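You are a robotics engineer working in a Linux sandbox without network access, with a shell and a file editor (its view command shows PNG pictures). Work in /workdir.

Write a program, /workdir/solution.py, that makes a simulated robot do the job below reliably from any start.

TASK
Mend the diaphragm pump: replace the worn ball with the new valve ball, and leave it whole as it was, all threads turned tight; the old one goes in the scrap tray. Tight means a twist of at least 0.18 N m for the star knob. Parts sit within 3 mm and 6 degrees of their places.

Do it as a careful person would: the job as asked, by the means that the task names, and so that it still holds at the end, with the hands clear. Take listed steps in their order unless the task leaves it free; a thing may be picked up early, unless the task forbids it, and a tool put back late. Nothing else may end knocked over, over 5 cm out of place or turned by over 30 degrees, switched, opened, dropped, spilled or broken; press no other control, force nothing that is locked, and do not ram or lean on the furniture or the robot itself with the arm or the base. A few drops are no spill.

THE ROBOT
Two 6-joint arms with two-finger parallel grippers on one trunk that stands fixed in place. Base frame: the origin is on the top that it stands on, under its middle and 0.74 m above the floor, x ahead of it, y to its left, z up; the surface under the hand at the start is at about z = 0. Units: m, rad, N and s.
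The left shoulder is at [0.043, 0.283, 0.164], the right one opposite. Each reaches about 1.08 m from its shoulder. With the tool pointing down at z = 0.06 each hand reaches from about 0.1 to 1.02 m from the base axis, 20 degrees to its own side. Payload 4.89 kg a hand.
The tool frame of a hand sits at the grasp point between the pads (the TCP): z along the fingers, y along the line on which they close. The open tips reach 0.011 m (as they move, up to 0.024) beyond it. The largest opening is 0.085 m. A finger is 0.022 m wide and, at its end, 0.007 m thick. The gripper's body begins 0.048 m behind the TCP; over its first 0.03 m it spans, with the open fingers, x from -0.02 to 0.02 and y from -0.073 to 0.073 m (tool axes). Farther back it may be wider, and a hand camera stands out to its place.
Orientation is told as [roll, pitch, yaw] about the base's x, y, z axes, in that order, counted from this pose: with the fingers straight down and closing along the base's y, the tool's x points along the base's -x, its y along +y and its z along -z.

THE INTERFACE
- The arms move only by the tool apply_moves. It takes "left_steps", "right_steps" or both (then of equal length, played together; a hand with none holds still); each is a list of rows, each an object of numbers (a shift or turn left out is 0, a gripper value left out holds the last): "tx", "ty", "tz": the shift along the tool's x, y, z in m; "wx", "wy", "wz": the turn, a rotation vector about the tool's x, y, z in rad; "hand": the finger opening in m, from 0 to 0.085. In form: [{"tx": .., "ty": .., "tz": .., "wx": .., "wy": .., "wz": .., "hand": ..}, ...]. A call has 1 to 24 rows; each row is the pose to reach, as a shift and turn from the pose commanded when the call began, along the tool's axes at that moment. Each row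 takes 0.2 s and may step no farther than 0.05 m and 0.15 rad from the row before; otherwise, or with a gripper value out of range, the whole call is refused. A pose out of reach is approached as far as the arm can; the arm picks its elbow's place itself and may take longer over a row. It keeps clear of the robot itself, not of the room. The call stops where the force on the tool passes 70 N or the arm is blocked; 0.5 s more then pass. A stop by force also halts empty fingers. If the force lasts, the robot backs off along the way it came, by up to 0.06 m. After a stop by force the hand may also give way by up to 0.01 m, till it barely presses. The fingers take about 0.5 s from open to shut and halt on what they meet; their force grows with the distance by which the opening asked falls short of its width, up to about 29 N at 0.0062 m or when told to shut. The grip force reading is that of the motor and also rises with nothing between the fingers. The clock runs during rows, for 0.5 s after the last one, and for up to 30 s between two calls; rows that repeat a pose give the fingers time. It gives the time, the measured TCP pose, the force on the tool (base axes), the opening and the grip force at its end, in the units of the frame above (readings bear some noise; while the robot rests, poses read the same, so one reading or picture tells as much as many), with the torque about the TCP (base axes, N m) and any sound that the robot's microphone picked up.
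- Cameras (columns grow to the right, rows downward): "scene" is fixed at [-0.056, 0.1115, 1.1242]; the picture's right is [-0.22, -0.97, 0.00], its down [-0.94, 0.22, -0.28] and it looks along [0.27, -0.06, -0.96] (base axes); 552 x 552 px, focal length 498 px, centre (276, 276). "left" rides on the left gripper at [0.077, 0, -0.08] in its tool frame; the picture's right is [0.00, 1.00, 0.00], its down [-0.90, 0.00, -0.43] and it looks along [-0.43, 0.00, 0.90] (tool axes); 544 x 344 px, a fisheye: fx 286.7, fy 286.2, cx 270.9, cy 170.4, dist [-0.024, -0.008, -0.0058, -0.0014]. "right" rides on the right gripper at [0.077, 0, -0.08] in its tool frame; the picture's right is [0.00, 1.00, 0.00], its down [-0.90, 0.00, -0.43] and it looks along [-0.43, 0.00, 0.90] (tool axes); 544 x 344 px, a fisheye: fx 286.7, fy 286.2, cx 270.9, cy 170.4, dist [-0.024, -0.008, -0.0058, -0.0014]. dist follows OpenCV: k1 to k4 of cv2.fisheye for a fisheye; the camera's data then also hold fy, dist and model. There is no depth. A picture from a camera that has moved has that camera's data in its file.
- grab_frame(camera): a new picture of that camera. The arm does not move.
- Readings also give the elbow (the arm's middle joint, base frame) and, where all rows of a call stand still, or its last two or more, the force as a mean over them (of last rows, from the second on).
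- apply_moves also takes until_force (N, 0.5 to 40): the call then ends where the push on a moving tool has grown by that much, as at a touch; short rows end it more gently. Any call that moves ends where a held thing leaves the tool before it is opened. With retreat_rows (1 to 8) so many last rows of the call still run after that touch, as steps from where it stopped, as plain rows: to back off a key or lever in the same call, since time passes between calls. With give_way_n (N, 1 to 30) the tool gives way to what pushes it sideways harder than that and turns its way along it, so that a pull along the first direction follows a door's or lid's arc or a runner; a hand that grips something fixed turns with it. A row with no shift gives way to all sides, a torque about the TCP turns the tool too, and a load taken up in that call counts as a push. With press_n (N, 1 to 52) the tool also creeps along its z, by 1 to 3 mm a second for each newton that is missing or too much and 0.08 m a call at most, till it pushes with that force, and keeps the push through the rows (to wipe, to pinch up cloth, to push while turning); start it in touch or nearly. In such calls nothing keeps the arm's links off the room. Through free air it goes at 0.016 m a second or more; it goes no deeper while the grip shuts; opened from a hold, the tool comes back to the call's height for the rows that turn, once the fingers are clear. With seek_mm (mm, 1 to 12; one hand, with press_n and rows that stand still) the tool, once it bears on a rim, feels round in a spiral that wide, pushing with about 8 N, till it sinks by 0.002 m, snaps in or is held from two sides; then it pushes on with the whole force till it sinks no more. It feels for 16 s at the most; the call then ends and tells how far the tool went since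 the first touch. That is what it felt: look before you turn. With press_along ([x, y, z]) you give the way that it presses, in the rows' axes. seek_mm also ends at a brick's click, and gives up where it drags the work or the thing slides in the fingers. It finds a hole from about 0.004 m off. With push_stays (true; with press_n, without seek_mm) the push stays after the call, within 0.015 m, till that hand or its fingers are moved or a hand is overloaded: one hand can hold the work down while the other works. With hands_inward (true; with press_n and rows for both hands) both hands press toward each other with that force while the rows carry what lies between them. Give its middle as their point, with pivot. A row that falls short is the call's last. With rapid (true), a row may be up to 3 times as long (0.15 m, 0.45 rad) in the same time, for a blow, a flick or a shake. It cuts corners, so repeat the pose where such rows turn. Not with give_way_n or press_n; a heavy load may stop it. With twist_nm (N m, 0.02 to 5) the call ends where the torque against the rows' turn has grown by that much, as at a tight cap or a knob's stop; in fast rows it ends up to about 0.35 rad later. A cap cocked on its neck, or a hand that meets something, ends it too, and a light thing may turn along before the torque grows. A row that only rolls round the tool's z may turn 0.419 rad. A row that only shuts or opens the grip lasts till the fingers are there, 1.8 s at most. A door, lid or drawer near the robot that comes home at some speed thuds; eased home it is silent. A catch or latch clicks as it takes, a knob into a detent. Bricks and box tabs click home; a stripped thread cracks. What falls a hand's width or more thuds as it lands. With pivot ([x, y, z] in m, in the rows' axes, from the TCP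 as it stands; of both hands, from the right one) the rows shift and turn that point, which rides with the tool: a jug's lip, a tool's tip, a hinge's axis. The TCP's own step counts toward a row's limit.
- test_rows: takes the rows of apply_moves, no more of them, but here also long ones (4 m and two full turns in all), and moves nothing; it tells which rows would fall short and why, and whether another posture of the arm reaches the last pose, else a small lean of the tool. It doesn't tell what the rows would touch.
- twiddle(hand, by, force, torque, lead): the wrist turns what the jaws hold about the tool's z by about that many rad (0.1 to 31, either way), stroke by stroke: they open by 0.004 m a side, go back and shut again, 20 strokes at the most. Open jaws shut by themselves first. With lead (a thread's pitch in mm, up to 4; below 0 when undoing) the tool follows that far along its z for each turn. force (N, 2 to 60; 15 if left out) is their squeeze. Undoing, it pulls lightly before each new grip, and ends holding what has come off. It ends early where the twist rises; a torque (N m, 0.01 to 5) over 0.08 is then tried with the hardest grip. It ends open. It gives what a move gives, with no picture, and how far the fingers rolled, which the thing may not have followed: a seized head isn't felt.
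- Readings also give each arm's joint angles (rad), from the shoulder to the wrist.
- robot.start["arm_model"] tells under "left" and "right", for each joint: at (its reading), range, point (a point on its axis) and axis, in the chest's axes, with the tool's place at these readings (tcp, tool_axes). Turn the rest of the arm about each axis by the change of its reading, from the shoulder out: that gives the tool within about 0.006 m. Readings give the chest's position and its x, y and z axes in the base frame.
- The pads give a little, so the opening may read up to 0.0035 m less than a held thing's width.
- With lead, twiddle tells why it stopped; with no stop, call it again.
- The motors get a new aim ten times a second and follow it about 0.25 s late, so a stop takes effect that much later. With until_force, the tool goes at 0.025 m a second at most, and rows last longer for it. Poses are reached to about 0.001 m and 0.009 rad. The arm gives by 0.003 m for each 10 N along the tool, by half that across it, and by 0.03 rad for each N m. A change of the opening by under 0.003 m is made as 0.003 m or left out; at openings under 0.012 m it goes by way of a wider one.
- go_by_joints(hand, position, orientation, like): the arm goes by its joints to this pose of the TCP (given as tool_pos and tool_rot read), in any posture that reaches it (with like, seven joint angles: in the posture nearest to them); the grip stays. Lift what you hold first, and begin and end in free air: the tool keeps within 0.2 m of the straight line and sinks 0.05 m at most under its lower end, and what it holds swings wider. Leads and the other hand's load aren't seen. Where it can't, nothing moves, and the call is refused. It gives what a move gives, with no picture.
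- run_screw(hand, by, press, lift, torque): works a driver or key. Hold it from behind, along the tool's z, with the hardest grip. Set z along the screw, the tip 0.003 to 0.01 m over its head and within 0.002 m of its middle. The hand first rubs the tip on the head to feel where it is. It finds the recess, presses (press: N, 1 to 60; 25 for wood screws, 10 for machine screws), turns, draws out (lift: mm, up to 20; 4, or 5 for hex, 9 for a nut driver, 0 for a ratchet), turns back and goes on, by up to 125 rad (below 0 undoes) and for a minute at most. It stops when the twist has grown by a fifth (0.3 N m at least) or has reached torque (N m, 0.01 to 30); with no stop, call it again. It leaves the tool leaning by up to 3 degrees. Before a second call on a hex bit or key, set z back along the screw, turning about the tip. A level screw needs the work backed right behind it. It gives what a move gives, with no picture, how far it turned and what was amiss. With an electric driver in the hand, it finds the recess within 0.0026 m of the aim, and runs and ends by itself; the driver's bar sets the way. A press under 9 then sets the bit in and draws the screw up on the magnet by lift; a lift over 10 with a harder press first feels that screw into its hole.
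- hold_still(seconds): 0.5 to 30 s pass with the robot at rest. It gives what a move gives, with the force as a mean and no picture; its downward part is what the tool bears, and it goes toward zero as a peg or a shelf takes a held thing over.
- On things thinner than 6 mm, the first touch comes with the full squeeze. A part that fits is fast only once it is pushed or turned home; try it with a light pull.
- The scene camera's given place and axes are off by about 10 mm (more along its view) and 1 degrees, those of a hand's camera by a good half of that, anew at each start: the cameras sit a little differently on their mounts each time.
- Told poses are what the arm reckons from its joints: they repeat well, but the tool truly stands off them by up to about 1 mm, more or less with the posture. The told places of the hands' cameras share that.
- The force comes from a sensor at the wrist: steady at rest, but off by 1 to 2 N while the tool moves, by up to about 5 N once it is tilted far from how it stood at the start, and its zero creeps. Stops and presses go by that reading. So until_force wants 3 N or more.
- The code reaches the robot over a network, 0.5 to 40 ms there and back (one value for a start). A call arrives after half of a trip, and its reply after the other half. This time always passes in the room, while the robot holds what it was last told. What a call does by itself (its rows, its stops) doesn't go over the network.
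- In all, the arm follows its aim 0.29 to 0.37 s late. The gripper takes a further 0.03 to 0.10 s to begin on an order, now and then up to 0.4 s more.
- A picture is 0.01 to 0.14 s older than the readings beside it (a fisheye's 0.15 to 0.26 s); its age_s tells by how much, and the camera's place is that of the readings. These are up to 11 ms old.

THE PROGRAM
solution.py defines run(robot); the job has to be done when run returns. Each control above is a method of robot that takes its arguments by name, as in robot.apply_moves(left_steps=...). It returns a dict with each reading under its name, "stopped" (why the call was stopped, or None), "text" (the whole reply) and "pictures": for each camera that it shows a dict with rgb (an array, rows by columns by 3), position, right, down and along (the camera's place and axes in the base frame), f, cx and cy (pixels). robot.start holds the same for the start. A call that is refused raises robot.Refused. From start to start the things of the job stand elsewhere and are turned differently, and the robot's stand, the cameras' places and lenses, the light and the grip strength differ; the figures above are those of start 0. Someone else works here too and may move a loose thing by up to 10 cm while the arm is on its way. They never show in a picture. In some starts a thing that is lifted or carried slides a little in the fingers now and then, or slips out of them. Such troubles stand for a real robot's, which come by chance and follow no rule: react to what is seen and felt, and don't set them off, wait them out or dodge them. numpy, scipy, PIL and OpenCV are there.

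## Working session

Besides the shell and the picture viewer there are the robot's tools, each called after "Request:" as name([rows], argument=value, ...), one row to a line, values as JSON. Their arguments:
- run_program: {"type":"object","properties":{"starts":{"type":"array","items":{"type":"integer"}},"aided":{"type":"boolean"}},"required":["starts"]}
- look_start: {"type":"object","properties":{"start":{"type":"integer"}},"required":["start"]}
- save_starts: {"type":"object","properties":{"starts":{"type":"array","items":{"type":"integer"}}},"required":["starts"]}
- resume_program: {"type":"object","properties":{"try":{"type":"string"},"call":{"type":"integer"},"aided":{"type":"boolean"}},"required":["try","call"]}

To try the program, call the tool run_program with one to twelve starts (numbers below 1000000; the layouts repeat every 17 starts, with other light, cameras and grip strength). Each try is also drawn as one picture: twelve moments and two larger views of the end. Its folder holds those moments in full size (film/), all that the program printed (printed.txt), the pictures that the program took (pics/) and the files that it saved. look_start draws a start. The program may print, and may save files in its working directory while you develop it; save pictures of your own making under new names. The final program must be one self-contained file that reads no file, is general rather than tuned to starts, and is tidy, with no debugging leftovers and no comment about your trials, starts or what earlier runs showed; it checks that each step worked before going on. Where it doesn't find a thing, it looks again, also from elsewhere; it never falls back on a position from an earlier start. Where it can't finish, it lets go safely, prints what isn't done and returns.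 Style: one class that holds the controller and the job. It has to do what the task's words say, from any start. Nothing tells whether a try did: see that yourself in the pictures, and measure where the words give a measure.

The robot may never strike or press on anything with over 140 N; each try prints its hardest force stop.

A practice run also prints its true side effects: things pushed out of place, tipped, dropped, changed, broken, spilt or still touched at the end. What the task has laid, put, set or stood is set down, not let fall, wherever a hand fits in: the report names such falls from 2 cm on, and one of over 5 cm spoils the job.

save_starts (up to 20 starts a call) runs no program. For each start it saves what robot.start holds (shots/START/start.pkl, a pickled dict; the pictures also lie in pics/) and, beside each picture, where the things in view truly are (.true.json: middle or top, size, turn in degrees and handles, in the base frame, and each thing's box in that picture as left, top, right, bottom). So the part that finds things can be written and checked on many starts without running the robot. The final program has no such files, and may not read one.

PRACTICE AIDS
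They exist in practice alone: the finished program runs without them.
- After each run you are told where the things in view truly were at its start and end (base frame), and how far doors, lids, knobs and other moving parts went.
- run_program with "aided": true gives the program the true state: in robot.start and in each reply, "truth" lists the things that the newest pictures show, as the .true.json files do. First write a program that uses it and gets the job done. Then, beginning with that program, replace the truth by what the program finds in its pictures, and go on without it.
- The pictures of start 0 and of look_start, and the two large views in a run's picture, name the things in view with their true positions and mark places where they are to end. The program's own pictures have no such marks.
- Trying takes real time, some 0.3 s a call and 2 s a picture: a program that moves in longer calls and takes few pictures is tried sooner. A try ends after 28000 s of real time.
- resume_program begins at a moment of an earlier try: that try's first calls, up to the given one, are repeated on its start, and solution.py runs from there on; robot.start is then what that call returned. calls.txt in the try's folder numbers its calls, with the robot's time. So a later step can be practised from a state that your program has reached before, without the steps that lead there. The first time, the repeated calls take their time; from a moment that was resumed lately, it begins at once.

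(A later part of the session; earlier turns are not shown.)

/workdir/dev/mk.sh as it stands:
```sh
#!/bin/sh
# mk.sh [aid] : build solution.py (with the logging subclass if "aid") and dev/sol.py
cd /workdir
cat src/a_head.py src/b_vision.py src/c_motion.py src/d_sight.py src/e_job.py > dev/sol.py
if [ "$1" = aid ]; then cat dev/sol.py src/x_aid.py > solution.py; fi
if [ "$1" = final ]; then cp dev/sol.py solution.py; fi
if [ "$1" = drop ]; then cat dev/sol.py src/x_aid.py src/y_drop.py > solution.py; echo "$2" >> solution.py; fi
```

```bash
cd /workdir; sed -n 900,1200p solution.py
```

```text
            on_star.append(np.maximum(view.maps['brass'], view.maps['red'])[star & (from_above | ~neck)])
        on_neck, on_star = np.concatenate(on_neck), np.concatenate(on_star)
        neck_shows = min(1, 8 * len(on_neck) / max(len(on_star), 1))
        return neck_shows * ramp(mean_seen(on_neck), 0.4, 1) + ramp(mean_seen(on_star), 0.15, 0.7)

    def homes(self, name):
        """The free places on the pump where a part of this kind belongs."""
        kind = KIND[name]
        if kind == 'ball' and not self.on_top('manifold'):
            places = [self.on_pump(end * SEAT, SEAT_LEVEL) for end in (-1, 1)]
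        elif kind == 'knob':
            places = [self.on_pump(KNOBS[name] * STUD, SLEEVE_TOP)]
        else:
            places = [self.on_pump(0, DECK)] if kind == 'manifold' else []
        return [place for place in places if not self.taken(name, place)]

    def at_home(self, name, place):
        return any(apart(place, home) < 0.012 for home in self.homes(name))

    def is_home(self, name):
        return self.at_home(name, self.where[name]) and upright(self.where[name])

    def confirm(self, views, name, place):
        """The place of a thing if the views from above it show it at or close by this one, else None.

        On the pump a ball is known by its colour, and the manifold by the dark hole of its port.
        """
        def seen(colour, radius, z):
            return mean_seen(self.probe(views, colour, carry(place, ring(radius, z))[None]))

        kind, at_home = KIND[name], self.at_home(name, place)
        views = [view for view in views if view.eye[2, 3] - place[2, 3] > 0.6 * apart(view.eye, place) or not at_home]
        if not views:
            return None
        if at_home and kind == 'ball':
            return place if seen(COLOUR[name], 0.008, -0.005) > 0.65 else None
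        if at_home and kind == 'manifold':
            return place if seen('shade', 0.004, 0.054) - seen('shade', 0.0115, 0.054) > 0.2 else None
        fits = [self.fit(views, name, place @ frame(yaw=k * NOTCH / 2), ON_STUD if at_home else FLAT)
                for k in ((0, -1, 1, 2) if kind == 'knob' else (0,))]
        best = max(fits, key=lambda fit: fit.quality)
        return best.place if best.quality > (FAIR_FIT if at_home else 0.25) else None

    def locate(self, name, views):
        """The best fit of a thing to the views, in its place on the pump or however it lies."""
        kind, best = KIND[name], SimpleNamespace(quality=0, place=None)
        if not views:
            return best
        for home in self.homes(name):
            place = self.confirm(views, name, home)
            if place is not None:
                return SimpleNamespace(quality=1, place=place, mount=self.mount)
        rests = resting(kind)
        for telling, spot in self.guesses(views, name):
            fits = sorted((self.fit(telling, name, spot @ rest, FLAT) for rest in rests), key=lambda fit: -fit.quality)
            for flat in fits[:2 * (kind in GRIP)]:      # it may lean on something
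                loose = self.fit(telling, name, flat.place, LOOSE)
                loose.quality -= 0.12
                fits += [loose] if lowest(kind, loose.place) > spot[2, 3] - 0.003 else []
            fits = [fit for fit in fits if not self.taken(name, fit.place)
                    and not (kind == 'ball' and self.at_home(name, fit.place))]
            best = max([best] + fits, key=lambda fit: fit.quality)
            if kind in GRIP and best.quality > 0.9:
                break
        return best

    def find(self, name, views):
        """Book a thing's place if the views show it clearly; tell whether they do."""
        fit = self.locate(name, views)
        if fit.quality >= GOOD_FIT[KIND[name]]:
            self.where[name], self.mount = fit.place, fit.mount
        return fit.quality >= GOOD_FIT[KIND[name]]

    def look_round(self, spot, hands):
        """Views of a spot from three sides, taken from as near above it as the first hand that can gets."""
        stands = [np.r_[spot[:2] + shift[:2], z] for z in (0.25, 0.33, 0.42) for radius in (0, 0.08, 0.16, 0.24)
                  for shift in ring(radius, 0, 8 if radius else 1)]
        stands.sort(key=lambda stand: np.linalg.norm(stand[:2] - spot[:2]) + stand[2])
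        views = []
        for hand in hands:
            self.use(hand)
            middle = SIDE[hand] * -abs(np.arctan2(*(spot[:2] - self.arms[hand]['point'][0][:2])[::-1]))
            yaws = sorted(middle + np.array([-1, 0, 1]) * TURN / 3, reverse=bool(self.at[hand][3] > middle))
            spheres, obstacles = hand_spheres(float(self.read('gripper_width'))), self.obstacles()
            for yaw in yaws:
                poses = (np.r_[stand, yaw, 0] for stand in stands if self.from_base(hand, stand) > 0.27)
                poses = (pose for pose in poses if gap(placed(spheres, [pose]), obstacles) > 0.02)
                if any(self.travel(pose) for pose in itertools.islice(poses, 25)):
                    views.append(self.look())
            if len(views) > 1:
                break
        if len(views) > 1 and 'leaflet' in self.where:
            self.follow_leaflet(views)
        return [self.past_leaflet(view) for view in views]

    def search(self, name):
        """Look for a thing round where it was last known, then all over the bench, and go over whatever looks like it.

        The less of the bench is left to search, the poorer a likeness will do.
        """
        last, good = self.where.get(name, frame(0.2))[:2, 3], GOOD_FIT[KIND[name]]
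        grid = (np.argwhere(self.bench_without('leaflet')[20::66, 20::66]) * 66 + 20 - MAP // 2) * CELL
        spots = [last] + sorted(grid, key=lambda spot: np.linalg.norm(spot - last))
        visited, best = [], SimpleNamespace(quality=0)
        while spots:
            spot = spots[0]
            visited.append(spot)
            spots = [other for other in spots if np.linalg.norm(other - spot) > 0.07]
            fit = self.locate(name, self.look_round(spot, self.hands_for(frame(*spot))))
            if fit.quality > 0.6 * good and np.linalg.norm(visited - fit.place[:2, 3], axis=1).min() > 0.07:
                spots.insert(0, fit.place[:2, 3])
                continue
            best = max(best, fit, key=lambda fit: fit.quality)
            if best.quality >= good - (good - FAIR_FIT) * (len(visited) / len(visited + spots)) ** 2:
                self.where[name], self.mount = best.place, best.mount
                return
        raise RuntimeError(f'the {name} is nowhere to be seen')

    def review(self, middle, names):
        """Look round one thing and book these things anew; search for those that don't show."""
        views = self.look_round(self.where[middle][:2, 3], self.hands_for(self.where[middle]))
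        for name in [name for name in names if not self.find(name, views)]:
            self.search(name)
        return True

    def look_again(self, name):
        """See whether a thing is where it is taken to be, and correct its place; if it isn't, search for it."""
        taken_for = self.where[name]
        place = self.confirm([self.past_leaflet(self.look())], name, taken_for)
        if place is None and apart(taken_for, self.vouched) > 0:
            self.search(name)
            if apart(taken_for, self.where[name]) < 0.005:
                self.vouched = self.where[name]
            return False
        if place is not None and not self.at_home(name, place) and (upright(place) or apart(place, taken_for) > 0.007):
            self.where[name] = place
        self.vouched = np.eye(4)
        return True

    def survey(self):
        """One try at looking over the bench, calibrating both hands' cameras on the pump, and finding all things."""
        views = []
        for hand, side in SIDE.items():
            self.use(hand)
            for x, y, quarters in (0.17, 0.18, 0), (0.22, 0.24, -1), (0.24, 0.12, -2):
                if self.travel(np.array([x, y * side, 0.42, quarters * side * TURN / 4, 0])):
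                    views.append(self.look())
        if not views:
            raise RuntimeError('no hand gets over the bench')
        self.map_bench(views)
        if 'pump' not in self.where and not self.find('pump', views):
            self.search('pump')
        self.where['manifold'] = self.on_pump(0, DECK)
        self.find('leaflet', views)
        for hand in 'right', 'left':
            views += self.look_round(self.where['pump'][:2, 3], [hand])
            own_views = [view for view in views if view.hand == hand]
            fit = self.fit(own_views, 'pump', self.where['pump'], FLAT, (14, 10, 6, 3, 2, 2))
            if fit.quality < GOOD_FIT['pump']:
                self.pump_for, self.where = {}, {'stand': self.where['stand']}
                self.search('pump')
                return False
            self.pump_for[hand], self.mount = fit.place, fit.mount
            self.move_pump(fit.place)
        self.map_bench(views)
        self.place_wall()
        for name in 'leaflet', 'rest':
            self.find(name, views)
        for name in [name for name in (*KNOBS, 'tray', 'new ball') if not self.find(name, views)]:
            self.search(name)
        return True
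    # ---------------------------------------------------------------- taking and putting

    @staticmethod
    def righting(in_hand):
        """The tilt of the hand at which a part that sits so in it stands upright."""
        return -np.arctan2(in_hand[0, 2], in_hand[2, 2])

    def sagged(self, name, in_hand, tilt):
        """How a part comes to sit in a hand of this tilt once it is lifted."""
        if name != 'manifold' or abs(in_hand[1, 1]) < 0.9:
            return in_hand
        depth = GRIP['manifold'].depth
        return frame(z=-depth, tilt=SAG * (self.righting(in_hand) - tilt)) @ frame(z=depth) @ in_hand

    def held_straight(self):
        """Whether the held part can go onto the pump as it sits in the jaws."""
        straight = np.linalg.norm(self.in_hand[:2, 2]) < 0.04 and np.linalg.norm(self.in_hand[:2, 3]) < 0.001
        return self.holds(self.held) and (straight or KIND[self.held] == 'ball')

    def take_poses(self, name, need=0):
        """(cost, pose) for the hand round a part; one that lies over is best taken so that it can be stood up.

        At need 0 these are the proper holds, at need 1 the rough ones, and at need 2 those that only serve to drag it.
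        """
        kind, place = KIND[name], self.where[name]
        grip = GRIP[kind]
        pad, floor = finger_blocks(np.mean(grip.widths))[0], lowest(kind, place) + 0.002
        by_need = (grip.standing, grip.lying, []) if upright(place) else (grip.lying, [], [])
        holds = [(0, place @ hold) for hold in by_need[need]]
        for spot in ([], [grip.middle], grip.ends)[need]:
            level = frame(*carry(place, np.array(spot)), pose_of(place)[3])
            holds += [(20 * np.hypot(x, z), level @ frame(yaw=np.radians(yaw)) @ frame(x=x, z=z))
                      for yaw in grip.rough for x in (0, -0.006, 0.006) for z in (0, 0.008)[:1 + (kind == 'knob')]]
        for (off_centre, hold), half, tilt in itertools.product(holds, (0, np.pi), TILTS):
            pose = backed(np.r_[hold[:3, 3], pose_of(hold)[3] + half, tilt], grip.depth)
            pose[2] += max(0, floor - carry(frame(*pose), pad)[:, 2].min())
            righting = self.righting(np.linalg.inv(frame(*pose)) @ place)
            cost = off_centre + 0.02 * abs(tilt)
            if kind != 'ball' and not need:
                cost += 0.05 * (abs(tilt) > 0.01) * upright(place) + 0.02 * abs(righting)
                cost += 0.3 * abs(righting - np.clip(righting, TILTS[0], TILTS[-1]))
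            if abs(hold[2, 1]) < 0.35:
                yield cost, pose

    def put_poses(self, places):
        """(cost, pose) for the hand with the held part at one of the places; the more upright the part, the better."""
        kind = KIND[self.held]
        symmetry = GRIP[kind].symmetry
        tilts = [np.clip(self.righting(self.in_hand), TILTS[0], TILTS[-1])]
        if kind == 'ball':
            tilts = np.radians([0, -15, 15, -30, 30])
        elif not self.held_straight():
            tilts += list(TILTS)
        for tilt, k in itertools.product(tilts, range(symmetry)):
            part = frame(tilt=tilt) @ self.in_hand
            if kind == 'manifold' and abs(part[2, 1]) > 0.15:
                continue
            cost = 0.02 * abs(tilt) + 0.3 * np.arccos(np.clip(part[2, 2], -1, 1)) * (kind != 'ball')
            drop, heading = lowest(kind, part), pose_of(part)[3]
            for rank, place in enumerate(places):
                yaw = pose_of(place)[3] - heading + k * TURN / symmetry
                x, y, _ = place[:3, 3] - carry(frame(yaw=yaw), part[:3, 3])
                z = place[2, 3] - BALL * (kind == 'ball') - drop
                end_for_end = kind == 'manifold' and np.cos(yaw - self.at[self.hand][3]) < 0
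                yield cost + 0.003 * rank + 0.03 * end_for_end, np.array([x, y, z, yaw, tilt])

    def free_places(self, name, near, hands, ample=0.025):
        """Places on bare bench where one of these hands can set a part down, the best first: near, with ample room."""
        kind, free = KIND[name], self.bare & self.bench & ~self.shunned
        for other, place in self.where.items():
            if other != name and (other == 'manifold' or not other.endswith(name)):
                berth = 14 if KIND[other] == 'ball' else 0
                free[cv2.dilate(footprint(KIND[other], place, MAP), None, iterations=berth) > 0] = 0
        room = cv2.distanceTransform(free, cv2.DIST_L2, 5) * CELL
        peril = cv2.GaussianBlur(1. - self.bench, (0, 0), 0.1 / CELL)[::3, ::3]     # that a dropped part rolls off
        spots = (np.moveaxis(np.indices((MAP, MAP)), 0, -1)[::3, ::3] - MAP // 2) * CELL
        reached = np.any([(self.from_base(hand, spots) > 0.28) & (spots[..., 1] * SIDE[hand] > -0.06)
                          for hand in hands], axis=0)
        found, places = [], []
        for turn in np.radians([0, -30, 30, -60, 60, -80, 80] if kind == 'manifold' else [0]):
            yaw = pose_of(near)[3] + turn
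            around = cv2.erode(room, footprint(kind, frame(yaw=yaw), 81))[::3, ::3]
            cost = np.linalg.norm(spots - near[:2, 3], axis=-1) - 3 * np.minimum(around, ample)
            cost += 0.05 * abs(turn) if kind == 'manifold' else peril
            fits = reached & (around > 0.015)
            found += [(cost, *spot, yaw) for cost, spot in zip(cost[fits], spots[fits])]
        for _, x, y, yaw in sorted(found)[:3000]:
            place = frame(x, y, BALL * (kind == 'ball'), yaw)
            if len(places) < 25 and all(np.abs(place - other).max() > 0.025 + 0.002 * len(places) for other in places):
                places.append(place)
        return places

    def neighbours(self, name):
        """The other movable things that are taken to be on the bench close to a part."""
        return [other for other in MOVABLE if other != name and other in self.where and not self.on_top(other)
                and apart(self.where[other], self.where[name]) < 0.17]

    def drag(self, name):
        """Draw the part in the jaws along the bench to where there is more room round it and above its middle."""
        kind, place, start = KIND[name], self.where[name], self.at[self.hand]
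        obstacles = self.obstacles(without=name)
        corners = np.maximum(carry(place, np.concatenate(SHAPE[kind])), [-1, -1, 0.004])
        moving = np.r_[np.c_[corners, np.zeros(len(corners))], placed(hand_spheres(GRIP[kind].opening), [start])]
        overhead = np.array([[*carry(place, MIDDLE[kind])[:2], 0.1, 0.08]])
        least, goals = min(0.005, gap(moving, obstacles) - 0.002), []
        for way in ring(0.01, 0):
            for shift in np.outer(range(1, 16), np.r_[way, 0]):
                room = gap(moving + shift, obstacles)
                if room < least or (footprint(kind, rigid(shift[:3]) @ place, MAP) > self.bench).any():
                    break
                gain = min(room, 0.02) + min(gap(overhead + shift, obstacles), 0.02) - 0.05 * np.linalg.norm(shift)
                goals.append((gain, start + np.r_[shift, 0]))
        for _, goal in sorted(goals, key=lambda option: -option[0]):
            if self.arm_fits([goal, backed(goal, HOVER)], obstacles) and not self.shortfall([goal]):
                self.feel(goal, force=12, step=0.005)
                self.where[name] = rigid(self.at[self.hand][:3] - start[:3]) @ place
                break

    def take(self, name, bound_for):
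        """One try at seeing a part from close by, closing the jaws on it and lifting it."""
        for need in range(1 if self.is_home(name) else 3 if GRIP[KIND[name]].ends else 2):
            pose = self.hover(name, lambda: self.take_poses(name, need), self.hands_for(self.where[name], bound_for))
            if pose is not None:
                break
        else:
            self.balked, self.fallen, self.cramped = [], None, True
            self.review(name, [name, *self.neighbours(name)])
            return False
        if need:
            self.shunned |= footprint(KIND[name], self.where[name], MAP)
```

```bash
cd /workdir; sed -n 1200,1480p solution.py
```

```text
            self.shunned |= footprint(KIND[name], self.where[name], MAP)
        in_hand = np.linalg.inv(frame(*pose)) @ self.where[name]
        if not self.look_again(name):
            return False
        seen = pose_of(self.where[name] @ np.linalg.inv(in_hand), pose[3])
        if np.linalg.norm((seen - pose) * [1, 1, 1, 0.02, 0]) > 0.003:
            return False
        threaded = name in KNOBS and self.is_home(name)
        if threaded:
            seen[:2] = self.homes(name)[0][:2, 3]
            least, most = self.stroke_ends(seen)
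            self.spin(self.at[self.hand][3] - least)
            seen[3] = least
        self.settle(backed(seen, 0.035))
        if (self.feel(seen, force=4, step=0.003) or 0) < 0.003:
            self.jaws(0)
            gripped = self.holds(name) or not upright(self.where[name]) and self.read('gripper_width') > 0.008
            if need == 2:
                self.drag(name)
            elif gripped and (not threaded or self.unscrew(name, most - least)):
                self.held, self.in_hand, self.fallen = name, self.sagged(name, in_hand, pose[4]), None
        if not self.held:
            self.balked.append(pose)
            self.jaws(GRIP[KIND[name]].opening)
        self.slide(backed(self.at[self.hand], 0.018 if self.held and name != 'manifold' else HOVER), 0.01)
        return self.held == name

    def put(self, places, onto=None):
        """One try at setting the held part down by touch at one of the places; tell whether the hand got there."""
        name = self.held
        height = HOVER if onto or name == 'manifold' else 0.025
        pose = self.hover(name, lambda: self.put_poses(places), [self.hand], height)
        if pose is None:
            return False
        if onto:
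            taken_for = self.where[onto]
            if not self.look_again(onto) or apart(taken_for, self.where[onto]) > 0.006:
                return True
        over_studs = name == 'manifold' and pose[2] > DECK
        self.settle(backed(pose, HOVER if over_studs else 0.025))
        above = (self.feel(backed(pose, -0.006)) or 0) - 0.006
        if over_studs and above > 0.003:
            self.send([{}], press_n=8, **({'seek_mm': 4} if above > 0.03 else {}))
            self.book(self.measured_pose(self.hand), self.measured(self.hand))
            above = self.at[self.hand][2] - pose[2]
        straight = self.held_straight()
        if above < 0.018:
            place = frame(*pose) @ self.in_hand
            self.held, self.where[name] = None, rigid(place[:3, 3]) if KIND[name] == 'ball' else place
            self.jaws(GRIP[KIND[name]].opening)
        self.slide(backed(pose, HOVER))
        if self.held:
            return False
        if straight:
            self.look_again(name)
        else:
            self.search(name)
        return True

    def set_aside(self, near):
        if not self.put(self.free_places(self.held, near, [self.hand], 0.025 if self.held_straight() else 0.08)):
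            self.shunned |= footprint(KIND[self.held], self.aim[self.hand] @ self.in_hand, MAP)

    def bring(self, name, place, onto=None):
        """One try at getting a part to place(); if this hand or this hold won't do, it is set down to be taken anew."""
        if self.held == name or self.take(name, place()):
            if not (self.held_straight() and self.put([place()], onto)):
                self.set_aside(place())

    # ---------------------------------------------------------------- the knobs

    def stroke_ends(self, pose):
        """The least and the greatest yaw that the wrist can turn to at pose, in steps that meet the knob alike."""
        ends = []
        for way in (-1, 1):
            end = pose
            while True:
                beyond = end + [0, 0, 0, way * (NOTCH + 0.04), 0]
                if self.posture(beyond) is None or self.shortfall([pose, beyond]):
                    break
                end = end + [0, 0, 0, way * NOTCH, 0]
            ends.append(end[3])
        return ends

    def on_thread(self):
        """Try the knob in the jaws with a light pull."""
        pose = self.at[self.hand]
        if self.feel(backed(pose, 0.006), force=5, step=0.001) is None:
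            return False
        self.slide(pose, free=False)
        return True

    def unscrew(self, name, stroke):
        """Undo the knob in the jaws stroke by stroke; tell whether it came off."""
        pose = self.at[self.hand]
        for _ in range(14):
            self.spin(-stroke, PITCH)
            if not self.on_thread():
                return True
            self.jaws(GRIP['knob'].opening)
            self.spin(stroke)
            self.settle(np.r_[pose[:2], self.at[self.hand][2], pose[3:]])
            self.jaws(0)
            if not self.holds(name):
                break
        return False

    def start_thread(self, top):
        """Set the held knob on the top of a stud and turn it till it holds; give the turn made, or None."""
        pose = self.hover(self.held, lambda: self.put_poses([top]), [self.hand], 0.02)
        if pose is None:
            return None
        least, pose[3] = self.stroke_ends(pose)
        for shift in np.r_[np.zeros((2, 3)), ring(0.002, 0, 5)]:
            self.spin(self.at[self.hand][3] - pose[3])
            tried = pose + np.r_[shift, 0, 0]
            self.settle(backed(tried, 0.015))
            self.feel(backed(tried, -0.006))
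            self.spin(pose[3] - least, press_n=4)
            if self.on_thread():
                return pose[3] - least
            self.slide(backed(self.at[self.hand], 0.025))
        return None

    def screw_on(self, name):
        """One try at getting a knob onto its stud, running it down and tightening it."""
        grip, top = GRIP['knob'], lambda: self.on_pump(KNOBS[name] * STUD, STUD_TOP)
        if self.held != name and not self.take(name, top()):
            return False
        if not self.held_straight():
            self.set_aside(top())
            return False
        turned = self.start_thread(top())
        if not turned:
            self.set_aside(top())
            if not self.held:
                self.search(name)
            return False
        self.held, self.where[name] = None, self.homes(name)[0]
        free_turn = (STUD_TOP - SLEEVE_TOP) / PITCH * TURN - TURN / 2
        x, y, z = top()[:3, 3] + [0, 0, grip.standing[0][2, 3] + grip.depth]
        while True:
            self.jaws(grip.opening)
            least, most = self.stroke_ends(self.at[self.hand])
            self.spin(self.at[self.hand][3] - most)
            self.settle(np.array([x, y, z - turned / TURN * PITCH, most, 0]))
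            stroke = min(most - least, NOTCH * ((free_turn - turned) // NOTCH))
            if stroke < 1:
                break
            self.jaws(0)
            if self.spin(stroke, PITCH, twist_nm=0.2):
                free_turn = turned
            turned += most - self.at[self.hand][3]
        for _ in range(5):
            stopped = self.call('twiddle', hand=self.hand, by=31., force=20, lead=PITCH * 1000, torque=TIGHT)
            self.book(self.measured_pose(self.hand), self.measured(self.hand))
            if stopped:
                break
        run_down = z - self.at[self.hand][2] > STUD_TOP - SLEEVE_TOP - 0.003
        self.slide(backed(self.at[self.hand], HOVER))
        if run_down and 'rose to the torque' in (stopped or ''):
            return self.look_again(name) or self.is_home(name)
        self.search(name)
        return False

    # ---------------------------------------------------------------- the job

    def keep_room(self):
        """Find all things, and keep the knobs off the best place for the manifold."""
        self.persist(self.survey)
        for place in self.free_places('manifold', self.where['pump'], SIDE)[:1]:
            self.where['room for the manifold'] = place
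        return True

    def take_off(self, name):
        """One try at getting a knob or the manifold off the pump and onto the bench."""
        home = self.homes(name)[0]
        if self.held != name and not self.on_top(name):
            return True
        bound_for = self.where.pop('room for the manifold', home) if name == 'manifold' else home
        if self.held == name or self.take(name, bound_for):
            self.set_aside(home)
        return False

    def scrap(self):
        """One try at getting the worn ball into the tray."""
        in_tray = np.linalg.inv(self.where['tray']) @ self.where['worn ball']
        if not (self.held or self.fallen) and (np.abs(in_tray[:3, 3]) < [0.036, 0.056, 0.025]).all():
            return True
        self.bring('worn ball', lambda: self.where['tray'] @ frame(z=TRAY_FLOOR + BALL), onto='tray')
        return False

    def fill_seats(self):
        """One try at getting a white ball into each seat."""
        for name in 'new ball', 'sound ball':
            if self.held == name or not (self.held or self.is_home(name)):
                self.bring(name, lambda: self.homes(name)[0])
                return False
        return True

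    def manifold_is_down(self):
        """Touch the top of the manifold's port to see whether it lies flat on the pump."""
        pose = self.hover('manifold', lambda: self.take_poses('manifold'), [self.hand, *SIDE])
        if pose is None:
            return False
        self.jaws(0)
        top = np.r_[pose[:2], DECK + np.concatenate(SHAPE['manifold'])[:, 2].max() - fingertip(0), pose[3:]]
        self.settle(backed(top, 0.028))
        above = (self.feel(backed(top, -0.006)) or 0) - 0.006
        self.slide(backed(pose, HOVER))
        return abs(above) < 0.003

    def close_pump(self):
        """One try at getting the manifold back over two seated balls."""
        if self.held != 'manifold' and self.on_top('manifold'):
            if self.is_home('manifold') and self.manifold_is_down():
                return True
            self.persist(self.take_off, 'manifold')
        if not self.held:
            self.review('pump', ('new ball', 'sound ball'))
        if self.held == 'manifold' or self.persist(self.fill_seats):
            self.bring('manifold', lambda: self.homes('manifold')[0])
        return False

    def persist(self, step, *arguments):
        """Try a step until it tells that it has worked. A part that slips out on the way is looked for anew."""
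        for _ in range(50):
            self.mind_the_time()
            try:
                if step(*arguments):
                    return True
            except InterruptedError as slip:
                print(slip)
                self.fallen, self.held = self.held, None
                self.where[self.fallen] = frame(*self.at[self.hand][:2])
                self.search(self.fallen)
        raise RuntimeError('too many tries')

    def let_go(self):
        """Set down what is held, at a free place or else right where it is, and get clear."""
        if self.held:
            with contextlib.suppress(InterruptedError, RuntimeError, self.robot.Refused):
                self.set_aside(self.aim[self.hand])
        pose = self.at[self.hand]
        if self.held:
            self.held = None
            self.feel(np.r_[pose[:2], 0.02, pose[3:]])
        self.jaws(0.05)
        self.slide(pose)
        self.withdraw()

    def mend(self):
        steps = [('find the things', self.keep_room),
                 *[(f'take off the {name}', self.take_off, name) for name in (*KNOBS, 'manifold')],
                 ('tell the worn ball from the sound one', self.review, 'pump', ('worn ball', 'sound ball')),
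                 ('put the worn ball in the scrap tray', self.scrap),
                 ('put the new ball in its seat', self.fill_seats),
                 ('put the manifold back', self.close_pump),
                 *[(f'screw the {name} tight', self.screw_on, name) for name in KNOBS],
                 ('look into the scrap tray', self.review, 'tray', ('tray', 'worn ball')),
                 ('leave the worn ball in the scrap tray', self.scrap)]
        try:
            while steps:
                self.persist(*steps[0][1:])
                steps.pop(0)
            print('The pump is mended.')
        except (RuntimeError, self.robot.Refused) as trouble:
            print(f'Gave up: {trouble}. Not done:', '; '.join(step[0] for step in steps))
        try:
            self.let_go()
        except (RuntimeError, self.robot.Refused) as trouble:
            print(f'The hands may not be clear: {trouble}')


def run(robot):
    PumpMender(robot).mend()
```

```bash
cd /workdir; head -3 src/e_job.py; tail -3 src/d_sight.py | cat -A | cut -c1-80; echo >> src/d_sight.py; dev/mk.sh final; grep -n -B2 -A1 "taking and putting" solution.py; python3 -m py_compile solution.py && echo ok; md5sum solution.py
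```

```text
    # ---------------------------------------------------------------- taking and putting

    @staticmethod
        for name in [name for name in (*KNOBS, 'tray', 'new ball') if not self.f
            self.search(name)$
        return True$
1070-        return True
1071-
1072:    # ---------------------------------------------------------------- taking and putting
1073-
ok
cf41ebdd37bf294c055341fd2a2102d3  solution.py
```

Request:
run_program(starts=[204,205,206,207,208,209,210,211,212,213,214,215], aided=false)

```text
start 204: the program ran to its end; ended at 1157 s after 770 calls; force stops 0; side effects: none; picture: runs/032_start204/film.png
truly, at the start (base frame, m): valve ball middle [0.023, -0.101, 0.013], turned 16.0 degrees; outlet manifold middle [0.165, 0.05, 0.149], turned -90.0 degrees; star knob middle [0.165, 0.147, 0.167], turned -90.0 degrees; star knob middle [0.165, -0.049, 0.167], turned -90.0 degrees; scrap tray top [0.26, -0.21, 0.004], turned -90.0 degrees; leaflet middle [0.478, -0.053, 0.133], turned -97.0 degrees
truly, at the end (base frame, m): outlet manifold middle [0.165, 0.05, 0.149], turned -90.0 degrees; star knob middle [0.165, 0.147, 0.167], turned -67.0 degrees; star knob middle [0.165, -0.049, 0.167], turned -112.0 degrees; worn ball middle [0.26, -0.207, 0.017], turned -91.0 degrees; scrap tray top [0.26, -0.21, 0.004], turned -90.0 degrees
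the second knob slipped out
the second knob slipped out
The pump is mended.

start 205: the program ran to its end; ended at 914 s after 656 calls; force stops 0; side effects: none; picture: runs/032_start205/film.png
truly, at the start (base frame, m): valve ball middle [0.255, 0.09, 0.013], turned -129.0 degrees; outlet manifold middle [0.165, 0.05, 0.149], turned -90.0 degrees; star knob middle [0.165, 0.147, 0.167], turned -90.0 degrees; star knob middle [0.165, -0.049, 0.167], turned -90.0 degrees; scrap tray top [0.26, -0.21, 0.004], turned -90.0 degrees; leaflet middle [0.402, 0.121, 0.133], turned -92.0 degrees
truly, at the end (base frame, m): outlet manifold middle [0.165, 0.05, 0.149], turned -90.0 degrees; star knob middle [0.165, 0.149, 0.167], turned 114.0 degrees; star knob middle [0.164, -0.048, 0.167], turned 158.0 degrees; worn ball middle [0.26, -0.212, 0.017], turned -90.0 degrees; scrap tray top [0.26, -0.21, 0.004], turned -90.0 degrees
The pump is mended.

start 206: the program ran to its end; ended at 841 s after 596 calls; force stops 0; side effects: none; picture: runs/032_start206/film.png
truly, at the start (base frame, m): valve ball middle [0.071, -0.13, 0.013], turned -61.0 degrees; outlet manifold middle [0.165, 0.05, 0.149], turned -90.0 degrees; star knob middle [0.165, 0.147, 0.167], turned -90.0 degrees; star knob middle [0.165, -0.049, 0.167], turned -90.0 degrees; scrap tray top [0.26, -0.21, 0.004], turned -90.0 degrees; leaflet middle [0.517, 0.139, 0.133], turned -83.0 degrees; scrap tray middle [0.26, -0.21, 0.014], turned -90.0 degrees; valve seats carton middle [0.63, -0.48, 0.025], turned -93.0 degrees
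truly, at the end (base frame, m): outlet manifold middle [0.165, 0.05, 0.149], turned -90.0 degrees; star knob middle [0.164, 0.148, 0.167], turned -173.0 degrees; star knob middle [0.166, -0.048, 0.167], turned 36.0 degrees; worn ball middle [0.264, -0.213, 0.017], turned -90.0 degrees; scrap tray top [0.26, -0.21, 0.004], turned -90.0 degrees; leaflet middle [0.517, 0.139, 0.133], turned -83.0 degrees
The pump is mended.

start 207: the program ran to its end; ended at 863 s after 605 calls; force stops 0; side effects: none; picture: runs/032_start207/film.png
truly, at the start (base frame, m): valve ball middle [0.277, -0.048, 0.013], turned 137.0 degrees; outlet manifold middle [0.135, -0.05, 0.149], turned 90.0 degrees; star knob middle [0.135, -0.147, 0.167], turned 90.0 degrees; star knob middle [0.135, 0.049, 0.167], turned 90.0 degrees; scrap tray top [0.04, 0.21, 0.004], turned 90.0 degrees
truly, at the end (base frame, m): outlet manifold middle [0.135, -0.05, 0.149], turned 91.0 degrees; star knob middle [0.136, -0.148, 0.167], turned 35.0 degrees; star knob middle [0.136, 0.048, 0.167], turned -12.0 degrees; worn ball middle [0.039, 0.213, 0.017], turned 30.0 degrees; scrap tray top [0.04, 0.21, 0.004], turned 90.0 degrees
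The pump is mended.

start 208: the program ran to its end; ended at 945 s after 696 calls; force stops 0; side effects: none; picture: runs/032_start208/film.png
truly, at the start (base frame, m): valve ball middle [0.051, -0.067, 0.013], turned -44.0 degrees; outlet manifold middle [0.165, 0.05, 0.149], turned -90.0 degrees; star knob middle [0.165, 0.147, 0.167], turned -90.0 degrees; star knob middle [0.165, -0.049, 0.167], turned -90.0 degrees; scrap tray top [0.227, -0.18, 0.004], turned 93.0 degrees; leaflet middle [0.487, -0.021, 0.133], turned -79.0 degrees
truly, at the end (base frame, m): outlet manifold middle [0.165, 0.05, 0.149], turned -90.0 degrees; star knob middle [0.164, 0.148, 0.167], turned -142.0 degrees; star knob middle [0.165, -0.049, 0.167], turned -54.0 degrees; worn ball middle [0.228, -0.182, 0.017], turned -86.0 degrees; scrap tray top [0.227, -0.18, 0.004], turned 93.0 degrees
the first knob slipped out
the first knob slipped out
The pump is mended.

start 209: the program ran to its end; ended at 870 s after 633 calls; force stops 0; side effects: none; picture: runs/032_start209/film.png
truly, at the start (base frame, m): valve ball middle [0.04, 0.095, 0.013], turned -82.0 degrees; outlet manifold middle [0.165, 0.05, 0.149], turned -90.0 degrees; star knob middle [0.165, 0.147, 0.167], turned -90.0 degrees; star knob middle [0.165, -0.049, 0.167], turned -90.0 degrees; scrap tray top [0.26, -0.21, 0.004], turned -90.0 degrees; leaflet middle [0.523, 0.042, 0.133], turned -79.0 degrees
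truly, at the end (base frame, m): outlet manifold middle [0.166, 0.05, 0.149], turned -90.0 degrees; star knob middle [0.165, 0.147, 0.167], turned -67.0 degrees; star knob middle [0.164, -0.048, 0.167], turned -146.0 degrees; worn ball middle [0.26, -0.209, 0.017], turned -89.0 degrees; scrap tray top [0.26, -0.21, 0.004], turned -90.0 degrees
the manifold slipped out
The pump is mended.

start 210: the program ran to its end; ended at 835 s after 598 calls; force stops 1, the hardest at 70 N; side effects: none; picture: runs/032_start210/film.png
truly, at the start (base frame, m): valve ball middle [0.047, -0.181, 0.013], turned 46.0 degrees; outlet manifold middle [0.165, 0.05, 0.149], turned -90.0 degrees; star knob middle [0.165, 0.147, 0.167], turned -90.0 degrees; star knob middle [0.165, -0.049, 0.167], turned -90.0 degrees; scrap tray top [0.26, -0.21, 0.004], turned -90.0 degrees; leaflet middle [0.522, 0.187, 0.133], turned -90.0 degrees
truly, at the end (base frame, m): outlet manifold middle [0.165, 0.051, 0.149], turned -90.0 degrees; star knob middle [0.166, 0.148, 0.167], turned 1.0 degrees; star knob middle [0.164, -0.047, 0.167], turned 134.0 degrees; worn ball middle [0.262, -0.211, 0.017], turned -89.0 degrees; scrap tray top [0.26, -0.21, 0.004], turned -90.0 degrees; leaflet middle [0.522, 0.187, 0.133], turned -90.0 degrees
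The pump is mended.

start 211: the program ran to its end; ended at 1359 s after 908 calls; force stops 0; side effects: none; picture: runs/032_start211/film.png
truly, at the start (base frame, m): valve ball middle [0.254, -0.1, 0.013], turned 118.0 degrees; outlet manifold middle [0.165, 0.05, 0.149], turned -90.0 degrees; star knob middle [0.165, 0.147, 0.167], turned -90.0 degrees; star knob middle [0.165, -0.049, 0.167], turned -90.0 degrees; scrap tray top [0.26, -0.21, 0.004], turned -90.0 degrees; leaflet middle [0.522, -0.026, 0.133], turned -76.0 degrees
truly, at the end (base frame, m): outlet manifold middle [0.165, 0.049, 0.149], turned -90.0 degrees; star knob middle [0.166, 0.148, 0.167], turned -31.0 degrees; star knob middle [0.166, -0.048, 0.167], turned -5.0 degrees; worn ball middle [0.26, -0.211, 0.017], turned -91.0 degrees; scrap tray top [0.26, -0.21, 0.004], turned -90.0 degrees
the first knob slipped out
the manifold slipped out
the first knob slipped out
The pump is mended.

start 212: the program ran to its end; ended at 812 s after 590 calls; force stops 0; side effects: none; picture: runs/032_start212/film.png
truly, at the start (base frame, m): valve ball middle [0.253, 0.045, 0.013], turned 154.0 degrees; outlet manifold middle [0.135, -0.05, 0.149], turned 90.0 degrees; star knob middle [0.135, -0.147, 0.167], turned 90.0 degrees; star knob middle [0.135, 0.049, 0.167], turned 90.0 degrees; scrap tray top [0.04, 0.21, 0.004], turned 90.0 degrees
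truly, at the end (base frame, m): outlet manifold middle [0.135, -0.05, 0.149], turned 90.0 degrees; star knob middle [0.134, -0.148, 0.167], turned 179.0 degrees; star knob middle [0.136, 0.048, 0.167], turned -4.0 degrees; worn ball middle [0.041, 0.213, 0.017], turned 30.0 degrees; scrap tray top [0.04, 0.21, 0.004], turned 90.0 degrees
The pump is mended.

start 213: the program ran to its end; ended at 966 s after 677 calls; force stops 0; side effects: none; picture: runs/032_start213/film.png
truly, at the start (base frame, m): valve ball middle [0.337, 0.041, 0.013], turned -111.0 degrees; outlet manifold middle [0.165, 0.05, 0.149], turned -90.0 degrees; star knob middle [0.165, 0.147, 0.167], turned -90.0 degrees; star knob middle [0.165, -0.049, 0.167], turned -90.0 degrees; scrap tray top [0.26, -0.21, 0.004], turned -90.0 degrees; leaflet middle [0.49, 0.089, 0.133], turned -90.0 degrees
truly, at the end (base frame, m): outlet manifold middle [0.165, 0.05, 0.149], turned -90.0 degrees; star knob middle [0.164, 0.148, 0.167], turned 148.0 degrees; star knob middle [0.164, -0.048, 0.167], turned -171.0 degrees; worn ball middle [0.26, -0.213, 0.017], turned -90.0 degrees; scrap tray top [0.26, -0.21, 0.004], turned -90.0 degrees
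the manifold slipped out
The pump is mended.

start 214: the program ran to its end; ended at 788 s after 588 calls; force stops 0; side effects: none; picture: runs/032_start214/film.png
truly, at the start (base frame, m): valve ball middle [0.263, -0.064, 0.013], turned 123.0 degrees; outlet manifold middle [0.165, 0.05, 0.149], turned -90.0 degrees; star knob middle [0.165, 0.147, 0.167], turned -90.0 degrees; star knob middle [0.165, -0.049, 0.167], turned -90.0 degrees; scrap tray top [0.26, -0.21, 0.004], turned -90.0 degrees; leaflet middle [0.463, 0.108, 0.133], turned -107.0 degrees
truly, at the end (base frame, m): outlet manifold middle [0.165, 0.05, 0.149], turned -90.0 degrees; star knob middle [0.165, 0.147, 0.167], turned -101.0 degrees; star knob middle [0.166, -0.048, 0.167], turned 2.0 degrees; worn ball middle [0.259, -0.212, 0.017], turned -91.0 degrees; scrap tray top [0.26, -0.21, 0.004], turned -90.0 degrees
The pump is mended.

start 215: the program ran to its end; ended at 812 s after 607 calls; force stops 0; side effects: none; picture: runs/032_start215/film.png
truly, at the start (base frame, m): valve ball middle [0.228, 0.175, 0.013], turned 155.0 degrees; outlet manifold middle [0.135, -0.05, 0.149], turned 90.0 degrees; star knob middle [0.135, -0.147, 0.167], turned 90.0 degrees; star knob middle [0.135, 0.049, 0.167], turned 90.0 degrees; scrap tray top [0.04, 0.21, 0.004], turned 90.0 degrees
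truly, at the end (base frame, m): outlet manifold middle [0.135, -0.05, 0.149], turned 90.0 degrees; star knob middle [0.134, -0.148, 0.167], turned 146.0 degrees; star knob middle [0.136, 0.048, 0.167], turned -12.0 degrees; worn ball middle [0.041, 0.211, 0.017], turned 135.0 degrees; scrap tray top [0.04, 0.21, 0.004], turned 90.0 degrees
The pump is mended.
```

```bash
cd /workdir; ls runs/032_start210 runs/032_start210/film | head -40; grep -n -i -E "force|stop" runs/032_start210/calls.txt | grep -v until_force | head -20; head -5 runs/032_start210/calls.txt | cut -c1-250
```

```text
runs/032_start210:
calls.txt
film
film.png
pics
printed.txt
solution.py

runs/032_start210/film:
00_0s.png
01_39s.png
02_64s.png
03_109s.png
04_135s.png
05_196s.png
06_251s.png
07_349s.png
08_437s.png
09_602s.png
10_727s.png
11_835s.png
1 0.1 s test_rows
2 2.3 s apply_moves
3 2.4 s test_rows
4 4.4 s apply_moves
5 5.4 s hold_still
```

View /workdir/runs/032_start210/film.png

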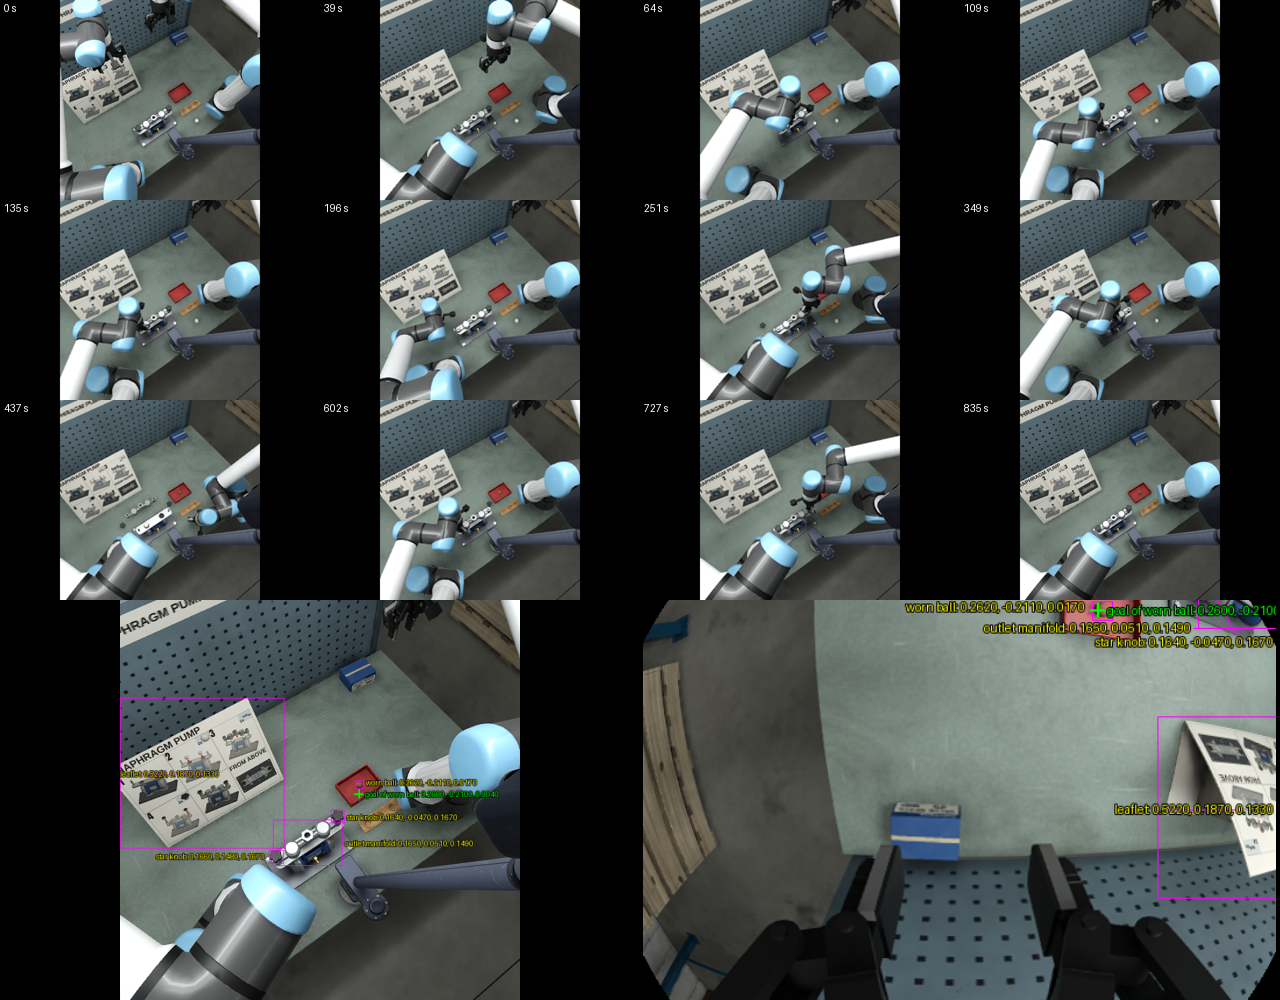

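```bash
cd /workdir; cp solution.py dev/final_032.py; cat src/x_aid.py; dev/mk.sh aid
```

```text
# ---- development only: logging against the truth (the truth steers nothing)
import pickle, time, sys, traceback
LOUD = True; T0 = time.monotonic(); REAL = 4500
TRUE = {'knob': ('star knob',), 'manifold': ('outlet manifold',), 'ball': ('valve ball', 'worn ball'),
        'tray': ('scrap tray',), 'rest': ('ball rest',), 'leaflet': ('leaflet',), 'pump': ('outlet manifold',)}
def true_place(t, kind):
    if 'top' in t: return frame(t['top'][0], t['top'][1], 0, np.radians(t['yaw'] + 90))
    c = np.array(t['centre']); yaw = np.radians(t['yaw'])
    if kind == 'ball': return frame(*c)
    if kind == 'knob': return frame(*c, yaw) @ frame(-0.0012, 0, -0.011)
    return frame(c[0], c[1], 0 if kind == 'pump' else c[2] - t['size'][2] / 2, yaw + np.pi / 2)
def r3(a): return np.round(np.array(a, float), 3).tolist()
class Spy:
    def __init__(s, robot, owner): s.r, s.o = robot, owner
    def __getattr__(s, k): return getattr(s.r, k)
    def grab_frame(s, **k):
        o = s.r.grab_frame(**k); s.o.truth = o.get('truth') or []; return o
class Aided(PumpMender):
    def __init__(s, robot):
        super().__init__(Spy(robot, s)); s.meta = []; s.log = open('log.txt', 'w'); s.truth = []; s.fits = []; s.cpu = time.process_time()
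    def say(s, *a, loud=False):
        print('%6.1f' % s.now['clock'], *a, file=s.log, flush=True)
        if loud and LOUD: print('%.0f' % s.now['clock'], *a)
    def call(s, control, **k):
        cpu = time.process_time() - s.cpu
        if cpu > 2: s.say('CPU %.1f' % cpu, [f.name for f in traceback.extract_stack()[-7:-1]])
        st = super().call(control, **k); s.cpu = time.process_time()
        rows = k.get(s.hand + '_steps', [])
        extra = [l for l in s.now['text'].split('\n') if 'sound' in l or 'heard' in l or 'micro' in l]
        s.say('   ', control, len(rows), {a: b for a, b in k.items() if 'steps' not in a}, s.hand, np.round(s.measured_pose(s.hand), 4).tolist(), 'w', s.read('gripper_width'), 'F', s.read('force').tolist(), 'T', s.read('ft_torque').tolist(), (st or '')[:130], extra or '')
        if st and not k.keys() & {'until_force', 'torque', 'twist_nm', 'seek_mm'}: s.say('STOP', st[:110], r3(s.measured_pose(s.hand)), loud=True)
        return st
    def mind_the_time(s):
        if time.monotonic() - T0 > REAL: raise RuntimeError('real time is up')
        super().mind_the_time()
    def shortfall(s, way):
        t = super().shortfall(way)
        if t and len(way) != 2: s.say('NOT IN REACH', r3(way[-1]), t[26:150])
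        return t
    def look(s):
        v = super().look()
        tag = '/'.join(f.name for f in traceback.extract_stack()[-4:-1] if f.name not in ('mend', 'persist')) + ' ' + getattr(s, 'sought', '')
        s.meta.append(dict(tag=tag, cam=s.hand, truth=s.truth, held=s.held, in_hand=s.in_hand.copy(), where={k: v.copy() for k, v in s.where.items()}, clock=s.now['clock'],
                           mount=s.mount, read={k: v for k, v in s.now.items() if k not in ('pictures', 'text', 'truth', 'arm_model')}))
        pickle.dump(s.meta, open('meta.pkl', 'wb')); s.say('LOOK', len(s.meta) - 1, tag); v.truth = s.truth
        return v
    def fit(s, views, *a, **k):
        f = super().fit(views, *a, **k); s.fits.append((round(float(f.quality), 2), round(float(f.place[2, 2]), 1))); return f
    def judge(s, what, name, truth):
        kind, place = KIND[name], s.where[name]
        ts = [t for t in truth if t['name'] in TRUE[kind] and (t['name'] == 'worn ball') == (name == 'worn ball')]
        best = sorted(s.fits)[::-1]; best = best[:1] + [f for f in best if f[1] != best[0][1]][:1]; s.fits = []
        if not ts: return s.say(what, name, r3(place[:3, 3]), 'NO TRUTH', best, loud=kind != 'leaflet')
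        t = min(ts, key=lambda t: apart(true_place(t, kind), place)); T = true_place(t, kind)
        tilt = np.degrees(np.arccos(np.clip(place[2, 2], -1, 1))); odd = kind != 'ball' and (tilt > 5 or (t.get('tilt') or 0) > 5)
        if odd:
            pts = carry(place, np.concatenate(SHAPE[kind])); d = ((pts.min(0) + pts.max(0)) / 2 - t['centre']) * 1000
        else: d = (place - T)[:3, 3] * 1000
        per = {'knob': 72, 'ball': 1e-9}.get(kind, 180); dy = (np.degrees(pose_of(place)[3] - pose_of(T)[3]) + per / 2) % per - per / 2
        s.say(what, name, r3(place[:3, 3]), 'err', np.round(d, 1).tolist(), 'yaw %.1f' % dy, 'tilt %.0f/%s' % (tilt, t.get('tilt')), best, loud=odd or (np.linalg.norm(d) > (8 if kind in ('tray', 'leaflet') else 4)))
    def locate(s, name, views):
        f = super().locate(name, views); s.say('LOCATE', name, len(views), '%.2f' % f.quality, None if f.place is None else r3(f.place[:3, 3])); return f
    def find(s, name, views):
        s.fits = []; ok = super().find(name, views)
        if ok: s.judge('FOUND', name, [t for v in views for t in v.truth])
        else: s.say('NOT FOUND', name, sorted(s.fits)[::-1][:3], loud=True)
        return ok
    def look_again(s, name):
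        s.fits = []; s.sought = name; ok = super().look_again(name)
        if ok: s.judge('AGAIN', name, s.truth)
        return ok
    def search(s, name):
        s.sought = name; s.say('SEARCH', name, r3(s.where.get(name, np.eye(4))[:3, 3]), s.fits[-1:], loud=True); n = len(s.meta); s.fits = []; super().search(name)
        s.judge('FOUND after %d' % (len(s.meta) - n), name, [t for m in s.meta[n:] for t in m['truth']])
    def survey(s):
        ok = super().survey(); s.say('SURVEYED', ok, {h: np.round(p[:3, 3], 4).tolist() for h, p in s.pump_for.items()}, loud=not ok); return ok
    def hover(s, name, options, hands, *a):
        p = super().hover(name, options, hands, *a); s.say('HOVER', name, s.hand, 'held', s.held, None if p is None else r3(p), loud=p is None); return p
    def take(s, name, bound_for):
        n = len(s.balked); ok = super().take(name, bound_for); s.say('TAKE', name, ok, 'BALKED' * (len(s.balked) > n), loud=len(s.balked) > n); return ok
    def drag(s, name):
        a = s.at[s.hand].copy(); super().drag(name); s.say('DRAG', name, 'at', r3(a), 'by', r3(s.at[s.hand] - a)[:2], 'w', s.read('gripper_width'), loud=True)
    def follow_leaflet(s, views):
        a = s.where['leaflet']; super().follow_leaflet(views)
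        if s.where['leaflet'] is not a: s.judge('FOLLOWED by %.3f' % apart(a, s.where['leaflet']), 'leaflet', [t for v in views for t in v.truth])
    def put(s, places, onto=None):
        name = s.held; ok = super().put(places, onto); s.say('PUT', name, ok, s.held, loud=not ok); return ok
    def start_thread(s, top):
        t = super().start_thread(top); s.say('THREAD', t, loud=not t); return t
    def persist(s, step, *a):
        s.say('STEP', step.__name__, a); return super().persist(step, *a)
def run(robot):
    m = Aided(robot); t = time.process_time()
    try: m.mend()
    except Exception: print(traceback.format_exc()[-900:])
    print('END %.0f' % m.now['clock'], 'cpu', round(time.process_time() - t))
```

Request:
run_program(starts=[210], aided=true)

```text
start 210: the program ran to its end; ended at 852 s after 629 calls; force stops 1, the hardest at 70 N; side effects: none; picture: runs/033_start210/film.png
truly, at the start (base frame, m): valve ball middle [0.047, -0.181, 0.013], turned 46.0 degrees; outlet manifold middle [0.165, 0.05, 0.149], turned -90.0 degrees; star knob middle [0.165, 0.147, 0.167], turned -90.0 degrees; star knob middle [0.165, -0.049, 0.167], turned -90.0 degrees; scrap tray top [0.26, -0.21, 0.004], turned -90.0 degrees; leaflet middle [0.522, 0.187, 0.133], turned -90.0 degrees
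truly, at the end (base frame, m): outlet manifold middle [0.165, 0.05, 0.149], turned -90.0 degrees; star knob middle [0.165, 0.149, 0.167], turned 106.0 degrees; star knob middle [0.164, -0.048, 0.167], turned 157.0 degrees; worn ball middle [0.261, -0.212, 0.017], turned -90.0 degrees; scrap tray top [0.26, -0.21, 0.004], turned -90.0 degrees; leaflet middle [0.522, 0.187, 0.133], turned -90.0 degrees
496 STOP stopped in row 1 (left hand): the force on the tool passed its limit at 70 N (the readings are from after the  [0.316, 0.052, 0.059, -1.569, -0.0]
499 TAKE manifold False BALKED
520 SEARCH manifold [0.315, 0.053, 0.0] [(-0.65, 1.0)]
The pump is mended.
END 852 cpu 59
```

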